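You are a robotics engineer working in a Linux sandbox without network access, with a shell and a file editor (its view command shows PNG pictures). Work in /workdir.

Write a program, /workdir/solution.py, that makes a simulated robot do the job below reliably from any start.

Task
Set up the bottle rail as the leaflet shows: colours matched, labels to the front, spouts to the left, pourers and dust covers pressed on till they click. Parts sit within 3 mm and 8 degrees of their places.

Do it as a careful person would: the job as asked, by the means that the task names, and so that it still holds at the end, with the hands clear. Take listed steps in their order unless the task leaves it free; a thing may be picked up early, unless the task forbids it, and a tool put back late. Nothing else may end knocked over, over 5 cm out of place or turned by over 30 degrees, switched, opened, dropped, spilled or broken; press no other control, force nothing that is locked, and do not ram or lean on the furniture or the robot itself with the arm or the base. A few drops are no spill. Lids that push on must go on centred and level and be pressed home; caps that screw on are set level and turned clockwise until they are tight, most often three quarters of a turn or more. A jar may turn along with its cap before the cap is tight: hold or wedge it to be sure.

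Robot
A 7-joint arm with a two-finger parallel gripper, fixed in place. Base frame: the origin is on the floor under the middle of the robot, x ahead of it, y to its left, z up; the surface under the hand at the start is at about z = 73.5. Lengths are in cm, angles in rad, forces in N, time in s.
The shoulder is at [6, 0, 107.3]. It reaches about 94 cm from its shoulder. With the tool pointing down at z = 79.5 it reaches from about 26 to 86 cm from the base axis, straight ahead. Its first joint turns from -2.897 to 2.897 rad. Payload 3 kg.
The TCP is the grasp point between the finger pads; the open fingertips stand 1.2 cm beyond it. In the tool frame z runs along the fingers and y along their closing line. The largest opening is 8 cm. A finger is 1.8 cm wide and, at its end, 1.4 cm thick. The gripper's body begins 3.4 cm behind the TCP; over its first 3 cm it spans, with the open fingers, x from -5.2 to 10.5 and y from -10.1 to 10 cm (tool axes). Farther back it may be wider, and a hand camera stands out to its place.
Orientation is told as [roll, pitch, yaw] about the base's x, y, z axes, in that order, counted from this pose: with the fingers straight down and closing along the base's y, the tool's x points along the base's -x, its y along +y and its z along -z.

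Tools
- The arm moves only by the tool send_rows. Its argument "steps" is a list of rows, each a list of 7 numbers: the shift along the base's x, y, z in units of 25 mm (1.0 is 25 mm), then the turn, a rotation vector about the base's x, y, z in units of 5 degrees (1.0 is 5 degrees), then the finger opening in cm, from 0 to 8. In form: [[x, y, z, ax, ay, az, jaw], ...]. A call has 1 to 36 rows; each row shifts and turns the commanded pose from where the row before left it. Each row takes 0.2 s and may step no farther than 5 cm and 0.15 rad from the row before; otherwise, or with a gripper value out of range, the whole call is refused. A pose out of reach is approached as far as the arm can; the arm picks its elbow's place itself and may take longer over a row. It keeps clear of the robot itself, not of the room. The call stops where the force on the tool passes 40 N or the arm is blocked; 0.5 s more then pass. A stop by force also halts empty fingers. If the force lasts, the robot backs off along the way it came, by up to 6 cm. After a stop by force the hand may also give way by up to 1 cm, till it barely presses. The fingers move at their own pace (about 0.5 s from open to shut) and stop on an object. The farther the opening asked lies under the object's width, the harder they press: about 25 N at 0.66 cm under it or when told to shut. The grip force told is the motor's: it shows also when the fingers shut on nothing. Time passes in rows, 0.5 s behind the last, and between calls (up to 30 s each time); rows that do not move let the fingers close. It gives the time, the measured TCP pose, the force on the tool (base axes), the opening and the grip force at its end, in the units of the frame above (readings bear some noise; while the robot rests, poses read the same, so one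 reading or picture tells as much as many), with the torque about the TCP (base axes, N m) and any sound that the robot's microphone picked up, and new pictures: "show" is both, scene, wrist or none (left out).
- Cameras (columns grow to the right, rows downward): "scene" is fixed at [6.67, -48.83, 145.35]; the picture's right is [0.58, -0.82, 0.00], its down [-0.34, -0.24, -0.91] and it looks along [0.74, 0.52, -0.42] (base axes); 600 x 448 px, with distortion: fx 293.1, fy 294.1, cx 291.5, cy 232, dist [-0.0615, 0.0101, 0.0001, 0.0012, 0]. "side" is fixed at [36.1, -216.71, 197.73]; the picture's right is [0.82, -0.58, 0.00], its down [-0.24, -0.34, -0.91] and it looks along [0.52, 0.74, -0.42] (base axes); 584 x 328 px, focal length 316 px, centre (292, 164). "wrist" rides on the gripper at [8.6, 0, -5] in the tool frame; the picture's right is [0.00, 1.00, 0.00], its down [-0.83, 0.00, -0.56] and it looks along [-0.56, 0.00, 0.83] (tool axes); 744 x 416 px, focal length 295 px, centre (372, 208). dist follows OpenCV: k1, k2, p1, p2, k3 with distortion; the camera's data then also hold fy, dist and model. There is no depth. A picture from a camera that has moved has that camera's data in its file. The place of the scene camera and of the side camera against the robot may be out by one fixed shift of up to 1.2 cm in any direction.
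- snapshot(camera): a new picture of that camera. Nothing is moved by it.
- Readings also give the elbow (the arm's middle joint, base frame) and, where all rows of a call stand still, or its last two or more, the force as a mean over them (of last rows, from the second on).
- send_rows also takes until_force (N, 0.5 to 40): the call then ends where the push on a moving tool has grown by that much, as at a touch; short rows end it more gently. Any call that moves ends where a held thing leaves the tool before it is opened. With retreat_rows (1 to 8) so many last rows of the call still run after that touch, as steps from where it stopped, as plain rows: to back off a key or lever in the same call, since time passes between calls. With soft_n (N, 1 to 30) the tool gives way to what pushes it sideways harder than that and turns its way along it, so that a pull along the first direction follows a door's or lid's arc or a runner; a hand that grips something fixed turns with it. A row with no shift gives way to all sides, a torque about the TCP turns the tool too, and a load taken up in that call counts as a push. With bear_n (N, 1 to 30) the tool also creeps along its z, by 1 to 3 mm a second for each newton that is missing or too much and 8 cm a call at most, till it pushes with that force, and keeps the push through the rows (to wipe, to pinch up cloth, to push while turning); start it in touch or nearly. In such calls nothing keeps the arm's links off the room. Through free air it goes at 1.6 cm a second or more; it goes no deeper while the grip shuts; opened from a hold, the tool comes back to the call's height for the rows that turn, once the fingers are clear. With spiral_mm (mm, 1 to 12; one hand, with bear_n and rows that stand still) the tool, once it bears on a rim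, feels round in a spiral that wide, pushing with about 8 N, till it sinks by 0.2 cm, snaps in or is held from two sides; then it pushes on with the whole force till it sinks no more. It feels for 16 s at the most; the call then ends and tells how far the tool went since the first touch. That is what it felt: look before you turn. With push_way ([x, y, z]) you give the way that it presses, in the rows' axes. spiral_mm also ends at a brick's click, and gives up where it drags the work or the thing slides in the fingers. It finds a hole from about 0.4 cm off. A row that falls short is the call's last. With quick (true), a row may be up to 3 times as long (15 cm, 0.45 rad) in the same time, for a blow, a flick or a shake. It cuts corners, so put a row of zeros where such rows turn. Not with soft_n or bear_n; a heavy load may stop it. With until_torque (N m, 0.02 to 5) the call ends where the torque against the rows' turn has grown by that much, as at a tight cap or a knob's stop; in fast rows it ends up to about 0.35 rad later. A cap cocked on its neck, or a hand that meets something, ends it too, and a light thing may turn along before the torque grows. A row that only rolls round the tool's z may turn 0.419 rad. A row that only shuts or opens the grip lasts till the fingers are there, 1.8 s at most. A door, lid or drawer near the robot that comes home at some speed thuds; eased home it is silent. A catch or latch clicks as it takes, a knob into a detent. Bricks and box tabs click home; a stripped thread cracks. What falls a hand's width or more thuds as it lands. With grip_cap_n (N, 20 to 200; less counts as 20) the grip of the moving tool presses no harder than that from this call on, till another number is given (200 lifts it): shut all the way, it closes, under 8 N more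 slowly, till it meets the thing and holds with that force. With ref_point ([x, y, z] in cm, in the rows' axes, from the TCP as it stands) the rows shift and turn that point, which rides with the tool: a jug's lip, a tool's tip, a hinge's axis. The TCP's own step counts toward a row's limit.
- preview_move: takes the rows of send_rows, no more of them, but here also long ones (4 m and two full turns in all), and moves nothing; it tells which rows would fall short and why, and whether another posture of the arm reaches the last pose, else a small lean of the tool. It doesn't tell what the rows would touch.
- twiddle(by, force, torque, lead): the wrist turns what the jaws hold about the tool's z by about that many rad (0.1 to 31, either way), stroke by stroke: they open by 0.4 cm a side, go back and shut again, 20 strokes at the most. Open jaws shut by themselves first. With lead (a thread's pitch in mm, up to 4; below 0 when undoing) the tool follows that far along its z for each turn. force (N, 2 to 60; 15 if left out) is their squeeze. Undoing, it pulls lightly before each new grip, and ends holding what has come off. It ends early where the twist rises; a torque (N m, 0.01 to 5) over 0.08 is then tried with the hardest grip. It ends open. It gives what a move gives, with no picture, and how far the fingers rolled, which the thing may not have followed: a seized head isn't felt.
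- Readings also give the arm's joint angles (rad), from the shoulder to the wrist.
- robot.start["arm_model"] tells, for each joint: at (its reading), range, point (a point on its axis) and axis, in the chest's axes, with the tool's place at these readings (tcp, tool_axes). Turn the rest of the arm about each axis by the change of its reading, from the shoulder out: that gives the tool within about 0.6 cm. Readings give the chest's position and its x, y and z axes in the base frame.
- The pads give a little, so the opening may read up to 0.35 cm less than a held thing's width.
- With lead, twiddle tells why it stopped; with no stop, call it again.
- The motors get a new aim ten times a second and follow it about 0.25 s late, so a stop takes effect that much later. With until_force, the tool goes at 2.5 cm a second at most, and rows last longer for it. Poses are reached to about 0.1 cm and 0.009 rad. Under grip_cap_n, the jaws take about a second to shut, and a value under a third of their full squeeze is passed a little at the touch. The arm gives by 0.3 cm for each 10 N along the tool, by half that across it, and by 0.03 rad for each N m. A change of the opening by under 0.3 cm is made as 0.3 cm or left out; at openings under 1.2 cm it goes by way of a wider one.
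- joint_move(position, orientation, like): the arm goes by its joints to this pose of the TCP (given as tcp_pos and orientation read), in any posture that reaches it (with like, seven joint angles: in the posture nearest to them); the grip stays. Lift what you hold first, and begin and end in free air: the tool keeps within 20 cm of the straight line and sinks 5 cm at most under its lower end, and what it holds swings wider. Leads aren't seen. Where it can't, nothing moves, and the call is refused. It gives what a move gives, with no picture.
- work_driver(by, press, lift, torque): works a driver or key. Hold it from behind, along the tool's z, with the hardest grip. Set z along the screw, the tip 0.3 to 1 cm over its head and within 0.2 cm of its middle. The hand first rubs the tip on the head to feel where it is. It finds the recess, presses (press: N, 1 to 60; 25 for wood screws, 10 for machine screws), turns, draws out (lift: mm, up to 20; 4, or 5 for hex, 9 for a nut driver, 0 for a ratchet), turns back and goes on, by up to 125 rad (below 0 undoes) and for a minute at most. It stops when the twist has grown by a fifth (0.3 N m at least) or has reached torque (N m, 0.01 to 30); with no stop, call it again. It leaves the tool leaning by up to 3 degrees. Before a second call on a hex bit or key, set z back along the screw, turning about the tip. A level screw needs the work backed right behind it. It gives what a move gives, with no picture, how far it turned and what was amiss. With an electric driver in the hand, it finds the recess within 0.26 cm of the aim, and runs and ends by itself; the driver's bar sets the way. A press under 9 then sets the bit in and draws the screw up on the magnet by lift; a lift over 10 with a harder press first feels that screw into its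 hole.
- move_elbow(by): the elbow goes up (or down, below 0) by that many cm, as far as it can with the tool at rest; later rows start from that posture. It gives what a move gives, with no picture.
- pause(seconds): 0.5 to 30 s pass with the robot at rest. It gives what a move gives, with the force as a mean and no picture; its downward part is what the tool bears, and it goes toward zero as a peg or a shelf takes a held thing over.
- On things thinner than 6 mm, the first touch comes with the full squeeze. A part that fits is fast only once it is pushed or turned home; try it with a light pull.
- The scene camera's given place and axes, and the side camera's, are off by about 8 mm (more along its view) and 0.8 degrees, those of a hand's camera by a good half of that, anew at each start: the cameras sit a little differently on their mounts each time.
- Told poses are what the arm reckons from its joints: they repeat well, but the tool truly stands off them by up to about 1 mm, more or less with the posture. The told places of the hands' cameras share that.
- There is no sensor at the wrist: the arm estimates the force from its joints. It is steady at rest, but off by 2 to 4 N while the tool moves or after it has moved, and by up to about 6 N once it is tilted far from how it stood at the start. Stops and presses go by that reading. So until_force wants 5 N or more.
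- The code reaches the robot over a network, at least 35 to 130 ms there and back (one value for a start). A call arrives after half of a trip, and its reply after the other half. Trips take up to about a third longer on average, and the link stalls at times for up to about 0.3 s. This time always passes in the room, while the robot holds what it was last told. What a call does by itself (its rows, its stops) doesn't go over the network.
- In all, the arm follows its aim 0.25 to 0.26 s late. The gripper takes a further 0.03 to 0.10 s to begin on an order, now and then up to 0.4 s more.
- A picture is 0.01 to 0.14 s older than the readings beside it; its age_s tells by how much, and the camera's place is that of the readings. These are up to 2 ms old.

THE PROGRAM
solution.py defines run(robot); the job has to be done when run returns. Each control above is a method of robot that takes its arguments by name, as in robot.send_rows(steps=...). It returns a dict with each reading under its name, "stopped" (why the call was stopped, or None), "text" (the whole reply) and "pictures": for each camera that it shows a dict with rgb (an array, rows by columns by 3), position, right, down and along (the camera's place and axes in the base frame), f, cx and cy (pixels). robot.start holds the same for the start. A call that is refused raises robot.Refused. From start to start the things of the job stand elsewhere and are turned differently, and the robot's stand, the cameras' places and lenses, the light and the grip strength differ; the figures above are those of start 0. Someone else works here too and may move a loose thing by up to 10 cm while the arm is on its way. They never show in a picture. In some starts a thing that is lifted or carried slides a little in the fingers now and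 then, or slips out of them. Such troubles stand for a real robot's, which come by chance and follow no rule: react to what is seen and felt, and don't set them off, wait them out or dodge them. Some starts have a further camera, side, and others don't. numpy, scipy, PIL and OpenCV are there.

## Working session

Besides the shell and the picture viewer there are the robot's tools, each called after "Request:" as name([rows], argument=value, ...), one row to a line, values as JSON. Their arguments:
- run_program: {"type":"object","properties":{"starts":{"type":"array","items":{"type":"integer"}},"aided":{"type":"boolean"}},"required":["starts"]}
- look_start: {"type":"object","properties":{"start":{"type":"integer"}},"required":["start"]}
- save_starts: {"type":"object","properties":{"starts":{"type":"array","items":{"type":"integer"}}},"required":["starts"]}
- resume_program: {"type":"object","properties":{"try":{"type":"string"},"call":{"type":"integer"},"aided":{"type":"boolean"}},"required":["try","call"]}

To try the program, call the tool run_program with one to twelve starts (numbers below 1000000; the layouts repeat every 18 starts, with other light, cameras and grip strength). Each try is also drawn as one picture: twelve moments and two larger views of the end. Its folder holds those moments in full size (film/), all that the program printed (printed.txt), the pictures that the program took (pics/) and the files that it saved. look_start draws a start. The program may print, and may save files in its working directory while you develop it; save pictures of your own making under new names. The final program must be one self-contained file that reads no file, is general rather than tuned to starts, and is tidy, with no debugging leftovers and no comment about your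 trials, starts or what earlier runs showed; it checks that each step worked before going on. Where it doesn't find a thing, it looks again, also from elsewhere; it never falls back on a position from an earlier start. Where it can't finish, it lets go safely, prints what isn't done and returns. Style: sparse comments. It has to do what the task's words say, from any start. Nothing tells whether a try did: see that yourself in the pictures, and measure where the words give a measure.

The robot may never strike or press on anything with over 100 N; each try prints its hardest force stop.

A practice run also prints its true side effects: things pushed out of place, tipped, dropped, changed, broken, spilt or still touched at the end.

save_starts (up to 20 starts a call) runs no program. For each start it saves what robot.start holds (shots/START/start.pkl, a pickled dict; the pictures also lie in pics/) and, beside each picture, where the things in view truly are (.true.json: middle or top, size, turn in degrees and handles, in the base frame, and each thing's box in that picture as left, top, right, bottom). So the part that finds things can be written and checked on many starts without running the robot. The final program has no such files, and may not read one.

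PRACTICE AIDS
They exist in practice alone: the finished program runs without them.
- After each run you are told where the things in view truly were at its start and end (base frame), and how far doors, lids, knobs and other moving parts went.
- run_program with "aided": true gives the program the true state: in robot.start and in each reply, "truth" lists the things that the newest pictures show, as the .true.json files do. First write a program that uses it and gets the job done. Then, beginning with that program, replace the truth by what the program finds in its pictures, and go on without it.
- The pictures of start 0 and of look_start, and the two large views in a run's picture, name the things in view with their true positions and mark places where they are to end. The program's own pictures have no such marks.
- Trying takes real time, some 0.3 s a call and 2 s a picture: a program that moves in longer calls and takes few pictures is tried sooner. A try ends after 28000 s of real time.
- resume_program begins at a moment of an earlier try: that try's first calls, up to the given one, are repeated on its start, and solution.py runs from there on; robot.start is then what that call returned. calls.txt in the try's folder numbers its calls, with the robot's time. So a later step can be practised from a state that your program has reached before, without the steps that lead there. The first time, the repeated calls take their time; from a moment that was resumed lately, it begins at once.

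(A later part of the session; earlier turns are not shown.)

View /workdir/v/a.png

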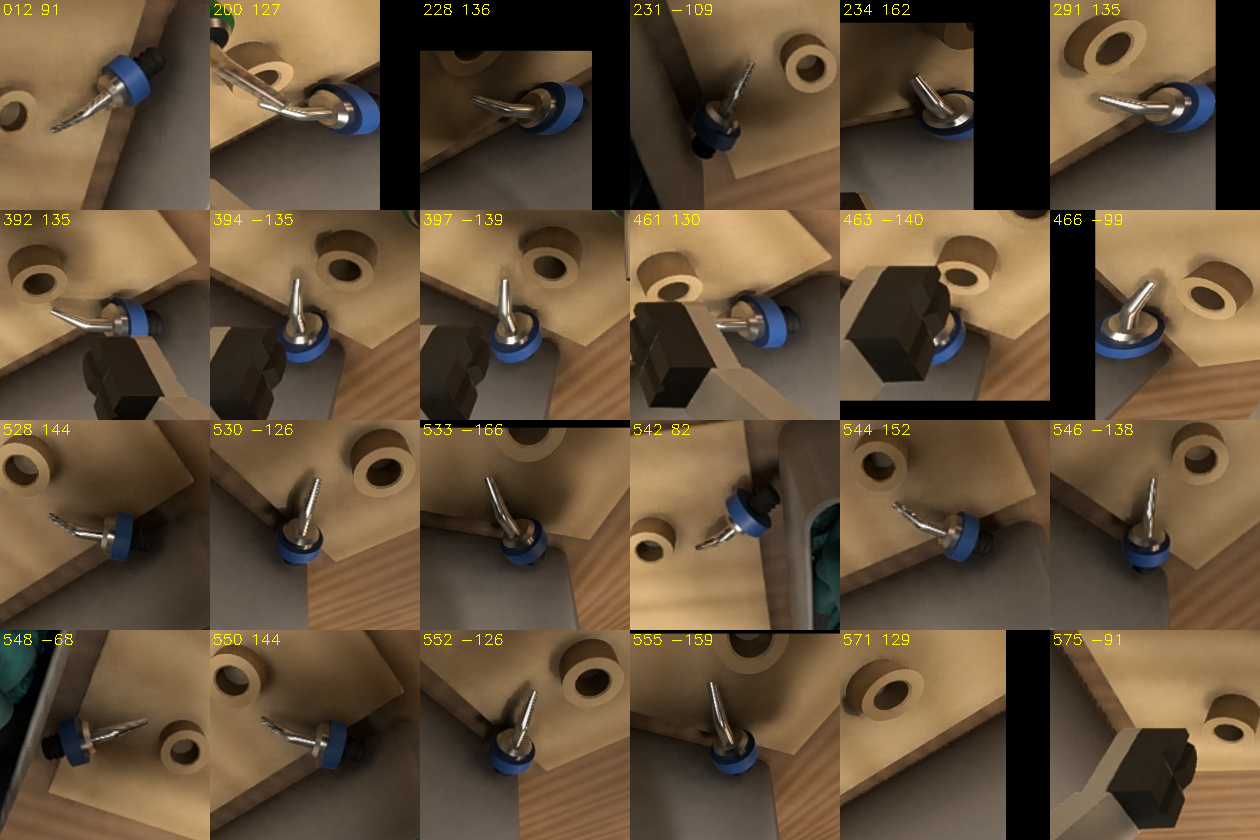

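Request:
run_program(starts=[209,210,211,212,214,215,218,224,225,226], aided=false)

```text
start 209: the program ran to its end; ended at 1134 s after 679 calls; force stops 0; side effects: none; picture: runs/033_start209/film.png
truly, at the start (base frame, cm): house gin bottle middle [69.0, -18.0, 82.6], turned -78.0 degrees; green neck ring middle [61.5, 29.3, 75.0], turned 125.0 degrees; house rum bottle middle [60.5, -13.0, 82.6], turned -110.0 degrees; red neck ring middle [74.3, 50.6, 75.0], turned -152.0 degrees; house vodka bottle middle [69.0, -8.0, 82.6], turned -65.0 degrees; blue neck ring middle [61.3, 17.1, 75.0], turned 99.0 degrees; house tequila bottle middle [60.5, -23.0, 82.6], turned -98.0 degrees; yellow neck ring middle [64.1, 54.6, 75.0], turned -121.0 degrees; green pourer middle [52.5, 42.0, 78.2], turned -50.0 degrees; dust cover middle [50.6, 1.8, 75.9], turned -152.0 degrees; red pourer middle [51.0, 27.0, 78.2], turned -150.0 degrees; dust cover middle [51.0, -4.0, 76.9], turned -90.0 degrees; blue pourer middle [52.5, 49.5, 78.2], turned -70.0 degrees; dust cover middle [51.0, -11.0, 76.9], turned -90.0 degrees; yellow pourer middle [52.5, 34.5, 78.2], turned -15.0 degrees; dust cover middle [51.0, -18.0, 76.9], turned -90.0 degrees
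truly, at the end (base frame, cm): house gin bottle middle [71.9, 24.5, 83.2], turned -91.0 degrees; green neck ring middle [71.9, 24.5, 88.3], turned -145.0 degrees; house rum bottle middle [71.9, 17.5, 83.2], turned -91.0 degrees; red neck ring middle [71.9, 17.6, 88.3], turned -122.0 degrees; house vodka bottle middle [71.9, 10.5, 83.2], turned -90.0 degrees; blue neck ring middle [71.9, 10.4, 88.3], turned -170.0 degrees; house tequila bottle middle [72.0, 3.4, 83.2], turned -89.0 degrees; yellow neck ring middle [72.0, 3.5, 88.3], turned -140.0 degrees; green pourer middle [71.9, 24.5, 93.5], turned -90.0 degrees; dust cover middle [72.0, 3.4, 95.0], turned 178.0 degrees; red pourer middle [71.9, 17.5, 93.5], turned -92.0 degrees; dust cover middle [71.9, 24.5, 95.0], turned -136.0 degrees; blue pourer middle [71.9, 10.5, 93.5], turned -88.0 degrees; dust cover middle [71.9, 17.5, 95.0], turned -89.0 degrees; yellow pourer middle [72.0, 3.4, 93.5], turned -88.0 degrees; dust cover middle [71.9, 10.5, 95.0], turned 0.0 degrees
The rail is set up.

start 210: the program ran to its end; ended at 1166 s after 716 calls; force stops 0; side effects: none; picture: runs/033_start210/film.png
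truly, at the start (base frame, cm): house gin bottle middle [69.0, -13.0, 82.6], turned -78.0 degrees; green neck ring middle [60.0, 58.2, 75.0], turned -62.0 degrees; house rum bottle middle [58.7, -9.5, 82.6], turned 60.0 degrees; red neck ring middle [69.4, 54.2, 75.0], turned 156.0 degrees; house vodka bottle middle [69.0, -3.0, 82.6], turned -65.0 degrees; blue neck ring middle [61.0, 24.2, 75.0], turned 59.0 degrees; house tequila bottle middle [59.4, -18.1, 82.6], turned -70.0 degrees; yellow neck ring middle [47.1, 60.3, 75.0], turned -176.0 degrees; green pourer middle [52.5, 47.0, 78.2], turned -50.0 degrees; dust cover middle [51.0, 8.0, 76.9], turned -90.0 degrees; red pourer middle [51.0, 32.0, 78.2], turned -150.0 degrees; dust cover middle [51.0, 1.0, 76.9], turned -90.0 degrees; blue pourer middle [52.5, 54.5, 78.2], turned -70.0 degrees; dust cover middle [51.0, -6.0, 76.9], turned -90.0 degrees; yellow pourer middle [52.5, 39.5, 78.2], turned -15.0 degrees; dust cover middle [49.3, -13.2, 75.9], turned -160.0 degrees
truly, at the end (base frame, cm): house gin bottle middle [71.8, 29.6, 83.2], turned -90.0 degrees; green neck ring middle [71.8, 29.6, 88.3], turned -83.0 degrees; house rum bottle middle [71.7, 22.5, 83.2], turned -91.0 degrees; red neck ring middle [71.7, 22.4, 88.3], turned 172.0 degrees; house vodka bottle middle [71.9, 15.6, 83.2], turned -90.0 degrees; blue neck ring middle [71.8, 15.6, 88.3], turned 149.0 degrees; house tequila bottle middle [71.8, 8.4, 83.2], turned -89.0 degrees; yellow neck ring middle [71.8, 8.4, 88.3], turned 117.0 degrees; green pourer middle [71.8, 29.6, 93.5], turned -89.0 degrees; dust cover middle [71.8, 29.6, 95.0], turned -108.0 degrees; red pourer middle [71.7, 22.5, 93.5], turned -90.0 degrees; dust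 cover middle [71.7, 22.5, 95.0], turned -91.0 degrees; blue pourer middle [71.9, 15.6, 93.5], turned -89.0 degrees; dust cover middle [71.9, 15.6, 95.0], turned -78.0 degrees; yellow pourer middle [71.8, 8.4, 93.5], turned -90.0 degrees; dust cover middle [71.8, 8.4, 95.0], turned 180.0 degrees
yellow ring: it slipped out of the fingers
red ring: the fingers met something
The rail is set up.

start 211: the program ran to its end; ended at 1486 s after 870 calls; force stops 0; side effects: none; picture: runs/033_start211/film.png
truly, at the start (base frame, cm): house gin bottle middle [69.0, -13.0, 82.6], turned -78.0 degrees; green neck ring middle [63.3, 59.4, 75.0], turned 9.0 degrees; house rum bottle middle [60.5, -8.0, 82.6], turned -110.0 degrees; red neck ring middle [62.3, 19.1, 75.0], turned -28.0 degrees; house vodka bottle middle [69.0, -3.0, 82.6], turned -65.0 degrees; blue neck ring middle [74.2, 55.6, 75.0], turned -49.0 degrees; house tequila bottle middle [60.5, -18.0, 82.6], turned -98.0 degrees; yellow neck ring middle [59.2, 44.0, 75.0], turned 132.0 degrees; green pourer middle [52.5, 47.0, 78.2], turned -50.0 degrees; dust cover middle [51.0, 8.0, 76.9], turned -90.0 degrees; red pourer middle [51.0, 32.0, 78.2], turned -150.0 degrees; dust cover middle [51.0, 1.0, 76.9], turned -90.0 degrees; blue pourer middle [52.5, 54.5, 78.2], turned -70.0 degrees; dust cover middle [51.0, -6.0, 76.9], turned -90.0 degrees; yellow pourer middle [52.5, 39.5, 78.2], turned -15.0 degrees; dust cover middle [51.0, -13.0, 76.9], turned -90.0 degrees
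truly, at the end (base frame, cm): house gin bottle middle [71.8, 29.6, 83.2], turned -89.0 degrees; green neck ring middle [71.9, 29.6, 88.3], turned -21.0 degrees; house rum bottle middle [71.8, 22.4, 83.2], turned -89.0 degrees; red neck ring middle [71.8, 22.5, 88.3], turned 62.0 degrees; house vodka bottle middle [71.8, 15.3, 83.2], turned -89.0 degrees; blue neck ring middle [71.9, 15.3, 88.3], turned -18.0 degrees; house tequila bottle middle [71.8, 8.7, 83.2], turned -88.0 degrees; yellow neck ring middle [71.9, 8.7, 88.3], turned 32.0 degrees; green pourer middle [71.8, 29.6, 93.5], turned -88.0 degrees; dust cover middle [71.8, 29.6, 95.0], turned 18.0 degrees; red pourer middle [71.8, 22.4, 93.5], turned -88.0 degrees; dust cover middle [71.8, 22.4, 95.0], turned -89.0 degrees; blue pourer middle [71.8, 15.3, 93.5], turned -90.0 degrees; dust cover middle [71.8, 15.3, 95.0], turned -88.0 degrees; yellow pourer middle [71.8, 8.7, 93.5], turned -88.0 degrees; dust cover middle [71.8, 8.7, 95.0], turned 0.0 degrees
yellow ring: it slipped out of the fingers
green cover: it has been moved
green cover: it slipped out of the fingers
The rail is set up.

start 212: the program ran to its end; ended at 1320 s after 781 calls; force stops 0; side effects: none; picture: runs/033_start212/film.png
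truly, at the start (base frame, cm): house gin bottle middle [69.0, -13.0, 82.6], turned -78.0 degrees; green neck ring middle [58.6, 33.1, 75.0], turned -162.0 degrees; house rum bottle middle [60.5, -8.0, 82.6], turned -110.0 degrees; red neck ring middle [68.8, 55.0, 75.0], turned 54.0 degrees; house vodka bottle middle [70.7, -4.7, 82.6], turned -97.0 degrees; blue neck ring middle [73.8, 42.5, 75.0], turned -33.0 degrees; house tequila bottle middle [60.5, -18.0, 82.6], turned -98.0 degrees; yellow neck ring middle [61.0, 48.0, 75.0], turned -90.0 degrees; green pourer middle [59.1, 43.4, 76.0], turned -35.0 degrees; dust cover middle [51.0, 8.0, 76.9], turned -90.0 degrees; red pourer middle [51.0, 32.0, 78.2], turned -150.0 degrees; dust cover middle [51.0, 1.0, 76.9], turned -90.0 degrees; blue pourer middle [52.5, 54.5, 78.2], turned -70.0 degrees; dust cover middle [52.6, -4.8, 75.9], turned 165.0 degrees; yellow pourer middle [52.5, 39.5, 78.2], turned -15.0 degrees; dust cover middle [51.0, -13.0, 76.9], turned -90.0 degrees
truly, at the end (base frame, cm): house gin bottle middle [72.0, 29.4, 83.2], turned -90.0 degrees; green neck ring middle [71.9, 29.4, 88.3], turned 109.0 degrees; house rum bottle middle [71.8, 22.5, 83.2], turned -91.0 degrees; red neck ring middle [71.8, 22.5, 88.3], turned 34.0 degrees; house vodka bottle middle [71.9, 15.5, 83.2], turned -91.0 degrees; blue neck ring middle [71.9, 15.4, 88.3], turned 6.0 degrees; house tequila bottle middle [71.9, 8.4, 83.2], turned -89.0 degrees; yellow neck ring middle [71.9, 8.4, 88.3], turned -119.0 degrees; green pourer middle [72.0, 29.4, 93.5], turned -88.0 degrees; dust cover middle [72.0, 29.4, 95.0], turned -109.0 degrees; red pourer middle [71.8, 22.5, 93.5], turned -87.0 degrees; dust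 cover middle [71.8, 22.5, 95.0], turned -161.0 degrees; blue pourer middle [71.9, 15.5, 93.5], turned -89.0 degrees; dust cover middle [71.9, 8.4, 95.0], turned 102.0 degrees; yellow pourer middle [71.9, 8.4, 93.5], turned -88.0 degrees; dust cover middle [71.9, 15.5, 95.0], turned -90.0 degrees
The rail is set up.

start 214: the program ran to its end; ended at 1476 s after 880 calls; force stops 0; side effects: none; picture: runs/033_start214/film.png
truly, at the start (base frame, cm): house gin bottle middle [69.8, -12.8, 82.6], turned 106.0 degrees; green neck ring middle [58.4, 36.5, 75.0], turned -93.0 degrees; house rum bottle middle [58.8, -6.8, 82.6], turned -33.0 degrees; red neck ring middle [75.5, 53.5, 75.0], turned -19.0 degrees; house vodka bottle middle [69.0, -3.0, 82.6], turned -65.0 degrees; blue neck ring middle [71.3, 37.5, 75.0], turned 97.0 degrees; house tequila bottle middle [60.5, -18.0, 82.6], turned -98.0 degrees; yellow neck ring middle [45.7, 57.8, 75.0], turned -159.0 degrees; green pourer middle [52.5, 47.0, 78.2], turned -50.0 degrees; dust cover middle [52.4, 6.4, 75.9], turned -68.0 degrees; red pourer middle [51.0, 32.0, 78.2], turned -150.0 degrees; dust cover middle [51.0, 1.0, 76.9], turned -90.0 degrees; blue pourer middle [52.9, 58.4, 76.0], turned -64.0 degrees; dust cover middle [50.5, -4.4, 75.9], turned -70.0 degrees; yellow pourer middle [52.5, 39.5, 78.2], turned -15.0 degrees; dust cover middle [51.0, -13.0, 76.9], turned -90.0 degrees
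truly, at the end (base frame, cm): house gin bottle middle [71.7, 29.4, 83.2], turned -88.0 degrees; green neck ring middle [71.8, 29.4, 88.3], turned 119.0 degrees; house rum bottle middle [71.7, 22.4, 83.2], turned -89.0 degrees; red neck ring middle [71.7, 22.4, 88.3], turned -7.0 degrees; house vodka bottle middle [71.9, 15.6, 83.2], turned -87.0 degrees; blue neck ring middle [71.8, 15.6, 88.3], turned -140.0 degrees; house tequila bottle middle [71.8, 8.4, 83.2], turned -91.0 degrees; yellow neck ring middle [71.7, 8.4, 88.3], turned -161.0 degrees; green pourer middle [71.7, 29.4, 93.5], turned -86.0 degrees; dust cover middle [71.9, 15.6, 95.0], turned -154.0 degrees; red pourer middle [71.7, 22.4, 93.5], turned -87.0 degrees; dust cover middle [71.7, 29.4, 95.0], turned -157.0 degrees; blue pourer middle [71.9, 15.6, 93.5], turned -85.0 degrees; dust cover middle [71.8, 8.4, 95.0], turned 179.0 degrees; yellow pourer middle [71.8, 8.4, 93.5], turned -91.0 degrees; dust cover middle [71.7, 22.4, 95.0], turned 2.0 degrees
red ring: the grip missed
blue pourer: the fingers met something
The rail is set up.

start 215: the program ran to its end; ended at 1372 s after 821 calls; force stops 0; side effects: none; picture: runs/033_start215/film.png
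truly, at the start (base frame, cm): house gin bottle middle [69.0, -23.0, 82.6], turned -78.0 degrees; green neck ring middle [59.9, 49.4, 75.0], turned -129.0 degrees; house rum bottle middle [60.4, -16.3, 82.6], turned 70.0 degrees; red neck ring middle [71.3, 34.2, 75.0], turned -128.0 degrees; house vodka bottle middle [69.0, -13.0, 82.6], turned -65.0 degrees; blue neck ring middle [72.3, 45.4, 75.0], turned -24.0 degrees; house tequila bottle middle [60.5, -28.0, 82.6], turned -98.0 degrees; yellow neck ring middle [61.0, 38.0, 75.0], turned -90.0 degrees; green pourer middle [55.5, 35.3, 76.0], turned -44.0 degrees; dust cover middle [51.0, -2.0, 76.9], turned -90.0 degrees; red pourer middle [51.0, 22.0, 78.2], turned -150.0 degrees; dust cover middle [52.7, -7.9, 75.9], turned -54.0 degrees; blue pourer middle [52.5, 44.5, 78.2], turned -70.0 degrees; dust cover middle [51.0, -16.0, 76.9], turned -90.0 degrees; yellow pourer middle [52.5, 29.5, 78.2], turned -15.0 degrees; dust cover middle [51.0, -23.0, 76.9], turned -90.0 degrees
truly, at the end (base frame, cm): house gin bottle middle [71.8, 19.5, 83.2], turned -90.0 degrees; green neck ring middle [71.7, 19.5, 88.3], turned -39.0 degrees; house rum bottle middle [71.7, 12.5, 83.2], turned -90.0 degrees; red neck ring middle [71.8, 12.4, 88.3], turned -38.0 degrees; house vodka bottle middle [71.8, 5.6, 83.2], turned -90.0 degrees; blue neck ring middle [71.8, 5.6, 88.3], turned -44.0 degrees; house tequila bottle middle [71.9, -1.6, 83.2], turned -91.0 degrees; yellow neck ring middle [71.8, -1.7, 88.3], turned -51.0 degrees; green pourer middle [71.8, 19.5, 93.5], turned -91.0 degrees; dust cover middle [71.8, 19.5, 95.0], turned -151.0 degrees; red pourer middle [71.7, 12.5, 93.5], turned -89.0 degrees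; dust cover middle [71.9, -1.6, 95.0], turned 40.0 degrees; blue pourer middle [71.8, 5.6, 93.5], turned -91.0 degrees; dust cover middle [71.7, 12.5, 95.0], turned -89.0 degrees; yellow pourer middle [71.9, -1.6, 93.5], turned -92.0 degrees; dust cover middle [71.8, 5.6, 95.0], turned 0.0 degrees
green ring: the grip missed
The rail is set up.

start 218: the program ran to its end; ended at 1325 s after 803 calls; force stops 0; side effects: none; picture: runs/033_start218/film.png
truly, at the start (base frame, cm): house gin bottle middle [69.0, -8.0, 82.6], turned -78.0 degrees; green neck ring middle [67.5, 46.7, 75.0], turned 88.0 degrees; house rum bottle middle [60.3, -1.1, 82.6], turned 99.0 degrees; red neck ring middle [70.8, 59.2, 75.0], turned -145.0 degrees; house vodka bottle middle [69.0, 2.0, 82.6], turned -65.0 degrees; blue neck ring middle [74.4, 42.1, 75.0], turned 176.0 degrees; house tequila bottle middle [60.5, -13.0, 82.6], turned -98.0 degrees; yellow neck ring middle [45.1, 63.4, 75.0], turned 141.0 degrees; green pourer middle [52.5, 52.0, 78.2], turned -50.0 degrees; dust cover middle [51.0, 13.0, 76.9], turned -90.0 degrees; red pourer middle [51.0, 37.0, 78.2], turned -150.0 degrees; dust cover middle [51.0, 6.0, 76.9], turned -90.0 degrees; blue pourer middle [52.5, 59.5, 78.2], turned -70.0 degrees; dust cover middle [51.0, -1.0, 76.9], turned -90.0 degrees; yellow pourer middle [52.5, 44.5, 78.2], turned -15.0 degrees; dust cover middle [51.0, -8.0, 76.9], turned -90.0 degrees
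truly, at the end (base frame, cm): house gin bottle middle [71.8, 34.5, 83.2], turned -87.0 degrees; green neck ring middle [71.8, 34.5, 88.3], turned 92.0 degrees; house rum bottle middle [71.7, 27.5, 83.2], turned -88.0 degrees; red neck ring middle [71.7, 27.5, 88.3], turned -73.0 degrees; house vodka bottle middle [71.7, 20.6, 83.2], turned -86.0 degrees; blue neck ring middle [71.8, 20.6, 88.3], turned 99.0 degrees; house tequila bottle middle [71.8, 13.6, 83.2], turned -87.0 degrees; yellow neck ring middle [71.8, 13.6, 88.3], turned 154.0 degrees; green pourer middle [71.8, 34.5, 93.5], turned -87.0 degrees; dust cover middle [71.8, 34.5, 95.0], turned -107.0 degrees; red pourer middle [71.7, 27.5, 93.5], turned -89.0 degrees; dust cover middle [71.7, 27.5, 95.0], turned -88.0 degrees; blue pourer middle [71.7, 20.6, 93.5], turned -86.0 degrees; dust cover middle [71.8, 13.6, 95.0], turned -102.0 degrees; yellow pourer middle [71.8, 13.6, 93.5], turned -87.0 degrees; dust cover middle [71.7, 20.6, 95.0], turned 3.0 degrees
blue cover: it slipped out of the fingers
The rail is set up.

start 224: the program ran to its end; ended at 1406 s after 855 calls; force stops 0; side effects: none; picture: runs/033_start224/film.png
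truly, at the start (base frame, cm): house gin bottle middle [74.0, -13.0, 82.6], turned -78.0 degrees; green neck ring middle [69.3, 58.2, 75.0], turned -165.0 degrees; house rum bottle middle [65.5, -8.0, 82.6], turned -110.0 degrees; red neck ring middle [74.0, 46.1, 75.0], turned 24.0 degrees; house vodka bottle middle [74.0, -3.0, 82.6], turned -65.0 degrees; blue neck ring middle [76.0, 37.2, 75.0], turned -63.0 degrees; house tequila bottle middle [65.5, -18.0, 82.6], turned -98.0 degrees; yellow neck ring middle [67.5, 35.0, 75.0], turned 81.0 degrees; green pourer middle [59.1, 51.9, 76.0], turned -141.0 degrees; dust cover middle [56.0, 8.0, 76.9], turned -90.0 degrees; red pourer middle [56.0, 32.0, 78.2], turned -150.0 degrees; dust cover middle [56.0, 1.0, 76.9], turned -90.0 degrees; blue pourer middle [58.7, 59.8, 76.0], turned -35.0 degrees; dust cover middle [56.0, -6.0, 76.9], turned -90.0 degrees; yellow pourer middle [57.5, 39.5, 78.2], turned -15.0 degrees; dust cover middle [56.0, -13.0, 76.9], turned -90.0 degrees
truly, at the end (base frame, cm): house gin bottle middle [76.8, 29.6, 83.2], turned -89.0 degrees; green neck ring middle [76.8, 29.6, 88.3], turned -163.0 degrees; house rum bottle middle [76.9, 22.6, 83.2], turned -90.0 degrees; red neck ring middle [76.9, 22.6, 88.3], turned 3.0 degrees; house vodka bottle middle [76.8, 15.6, 83.2], turned -90.0 degrees; blue neck ring middle [76.9, 15.6, 88.3], turned 57.0 degrees; house tequila bottle middle [76.8, 8.4, 83.2], turned -90.0 degrees; yellow neck ring middle [76.9, 8.4, 88.3], turned 172.0 degrees; green pourer middle [76.8, 29.6, 93.5], turned -88.0 degrees; dust cover middle [76.8, 29.6, 95.0], turned -99.0 degrees; red pourer middle [76.9, 22.6, 93.5], turned -90.0 degrees; dust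 cover middle [76.9, 22.6, 95.0], turned -88.0 degrees; blue pourer middle [76.8, 15.6, 93.5], turned -88.0 degrees; dust cover middle [76.8, 15.6, 95.0], turned -90.0 degrees; yellow pourer middle [76.8, 8.4, 93.5], turned -90.0 degrees; dust cover middle [76.8, 8.4, 95.0], turned 0.0 degrees
yellow bottle: it slipped out of the fingers
yellow pourer: it slipped out of the fingers
The rail is set up.

start 225: the program ran to its end; ended at 1328 s after 810 calls; force stops 0; side effects: none; picture: runs/033_start225/film.png
truly, at the start (base frame, cm): house gin bottle middle [69.0, -13.0, 82.6], turned -78.0 degrees; green neck ring middle [66.0, 59.8, 75.0], turned 74.0 degrees; house rum bottle middle [60.5, -8.0, 82.6], turned -110.0 degrees; red neck ring middle [70.5, 49.8, 75.0], turned -67.0 degrees; house vodka bottle middle [69.0, -3.0, 82.6], turned -65.0 degrees; blue neck ring middle [73.0, 41.8, 75.0], turned 119.0 degrees; house tequila bottle middle [60.5, -18.0, 82.6], turned -98.0 degrees; yellow neck ring middle [62.7, 51.5, 75.0], turned 167.0 degrees; green pourer middle [52.5, 47.0, 78.2], turned -50.0 degrees; dust cover middle [51.0, 8.0, 76.9], turned -90.0 degrees; red pourer middle [51.0, 32.0, 78.2], turned -150.0 degrees; dust cover middle [51.0, 1.0, 76.9], turned -90.0 degrees; blue pourer middle [53.7, 58.0, 76.0], turned 30.0 degrees; dust cover middle [51.0, -6.0, 76.9], turned -90.0 degrees; yellow pourer middle [55.8, 35.2, 76.0], turned -57.0 degrees; dust cover middle [51.0, -13.0, 76.9], turned -90.0 degrees
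truly, at the end (base frame, cm): house gin bottle middle [71.7, 29.5, 83.2], turned -90.0 degrees; green neck ring middle [71.7, 29.5, 88.3], turned 63.0 degrees; house rum bottle middle [71.8, 22.5, 83.2], turned -90.0 degrees; red neck ring middle [71.8, 22.6, 88.3], turned -57.0 degrees; house vodka bottle middle [71.7, 15.5, 83.2], turned -88.0 degrees; blue neck ring middle [71.8, 15.6, 88.3], turned 130.0 degrees; house tequila bottle middle [71.7, 8.6, 83.2], turned -90.0 degrees; yellow neck ring middle [71.7, 8.6, 88.3], turned 166.0 degrees; green pourer middle [71.7, 29.5, 93.5], turned -91.0 degrees; dust cover middle [71.7, 29.5, 95.0], turned -100.0 degrees; red pourer middle [71.8, 22.5, 93.5], turned -88.0 degrees; dust cover middle [71.8, 22.5, 95.0], turned -90.0 degrees; blue pourer middle [71.7, 15.5, 93.5], turned -88.0 degrees; dust cover middle [71.7, 15.5, 95.0], turned -88.0 degrees; yellow pourer middle [71.7, 8.6, 93.5], turned -90.0 degrees; dust cover middle [71.7, 8.6, 95.0], turned 1.0 degrees
The rail is set up.

start 226: the program ran to its end; ended at 1394 s after 837 calls; force stops 0; side effects: none; picture: runs/033_start226/film.png
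truly, at the start (base frame, cm): house gin bottle middle [69.0, -13.0, 82.6], turned -78.0 degrees; green neck ring middle [58.8, 39.3, 75.0], turned 108.0 degrees; house rum bottle middle [60.5, -8.0, 82.6], turned -110.0 degrees; red neck ring middle [73.3, 48.2, 75.0], turned -173.0 degrees; house vodka bottle middle [69.0, -3.0, 82.6], turned -65.0 degrees; blue neck ring middle [71.9, 41.7, 75.0], turned -15.0 degrees; house tequila bottle middle [60.5, -18.0, 82.6], turned -98.0 degrees; yellow neck ring middle [63.1, 59.0, 75.0], turned -75.0 degrees; green pourer middle [52.5, 47.0, 78.2], turned -50.0 degrees; dust cover middle [53.0, 9.9, 75.9], turned 73.0 degrees; red pourer middle [51.0, 32.0, 78.2], turned -150.0 degrees; dust cover middle [51.0, 1.0, 76.9], turned -90.0 degrees; blue pourer middle [51.4, 60.1, 76.0], turned -47.0 degrees; dust cover middle [51.0, -6.0, 76.9], turned -90.0 degrees; yellow pourer middle [52.5, 39.5, 78.2], turned -15.0 degrees; dust cover middle [51.0, -13.0, 76.9], turned -90.0 degrees
truly, at the end (base frame, cm): house gin bottle middle [71.8, 29.6, 83.2], turned -90.0 degrees; green neck ring middle [71.9, 29.6, 88.3], turned -113.0 degrees; house rum bottle middle [71.9, 22.5, 83.2], turned -90.0 degrees; red neck ring middle [71.8, 22.5, 88.3], turned -143.0 degrees; house vodka bottle middle [71.7, 15.5, 83.2], turned -90.0 degrees; blue neck ring middle [71.7, 15.6, 88.3], turned -15.0 degrees; house tequila bottle middle [71.9, 8.4, 83.2], turned -89.0 degrees; yellow neck ring middle [72.0, 8.4, 88.3], turned -125.0 degrees; green pourer middle [71.8, 29.6, 93.5], turned -89.0 degrees; dust cover middle [71.9, 8.4, 95.0], turned -179.0 degrees; red pourer middle [71.9, 22.5, 93.5], turned -89.0 degrees;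 dust cover middle [71.8, 29.6, 95.0], turned -99.0 degrees; blue pourer middle [71.7, 15.5, 93.5], turned -91.0 degrees; dust cover middle [71.9, 22.5, 95.0], turned -90.0 degrees; yellow pourer middle [71.9, 8.4, 93.5], turned -90.0 degrees; dust cover middle [71.7, 15.5, 95.0], turned 0.0 degrees
blue pourer: the grip missed
blue pourer: the fingers met something
blue pourer: the fingers met something
The rail is set up.
```

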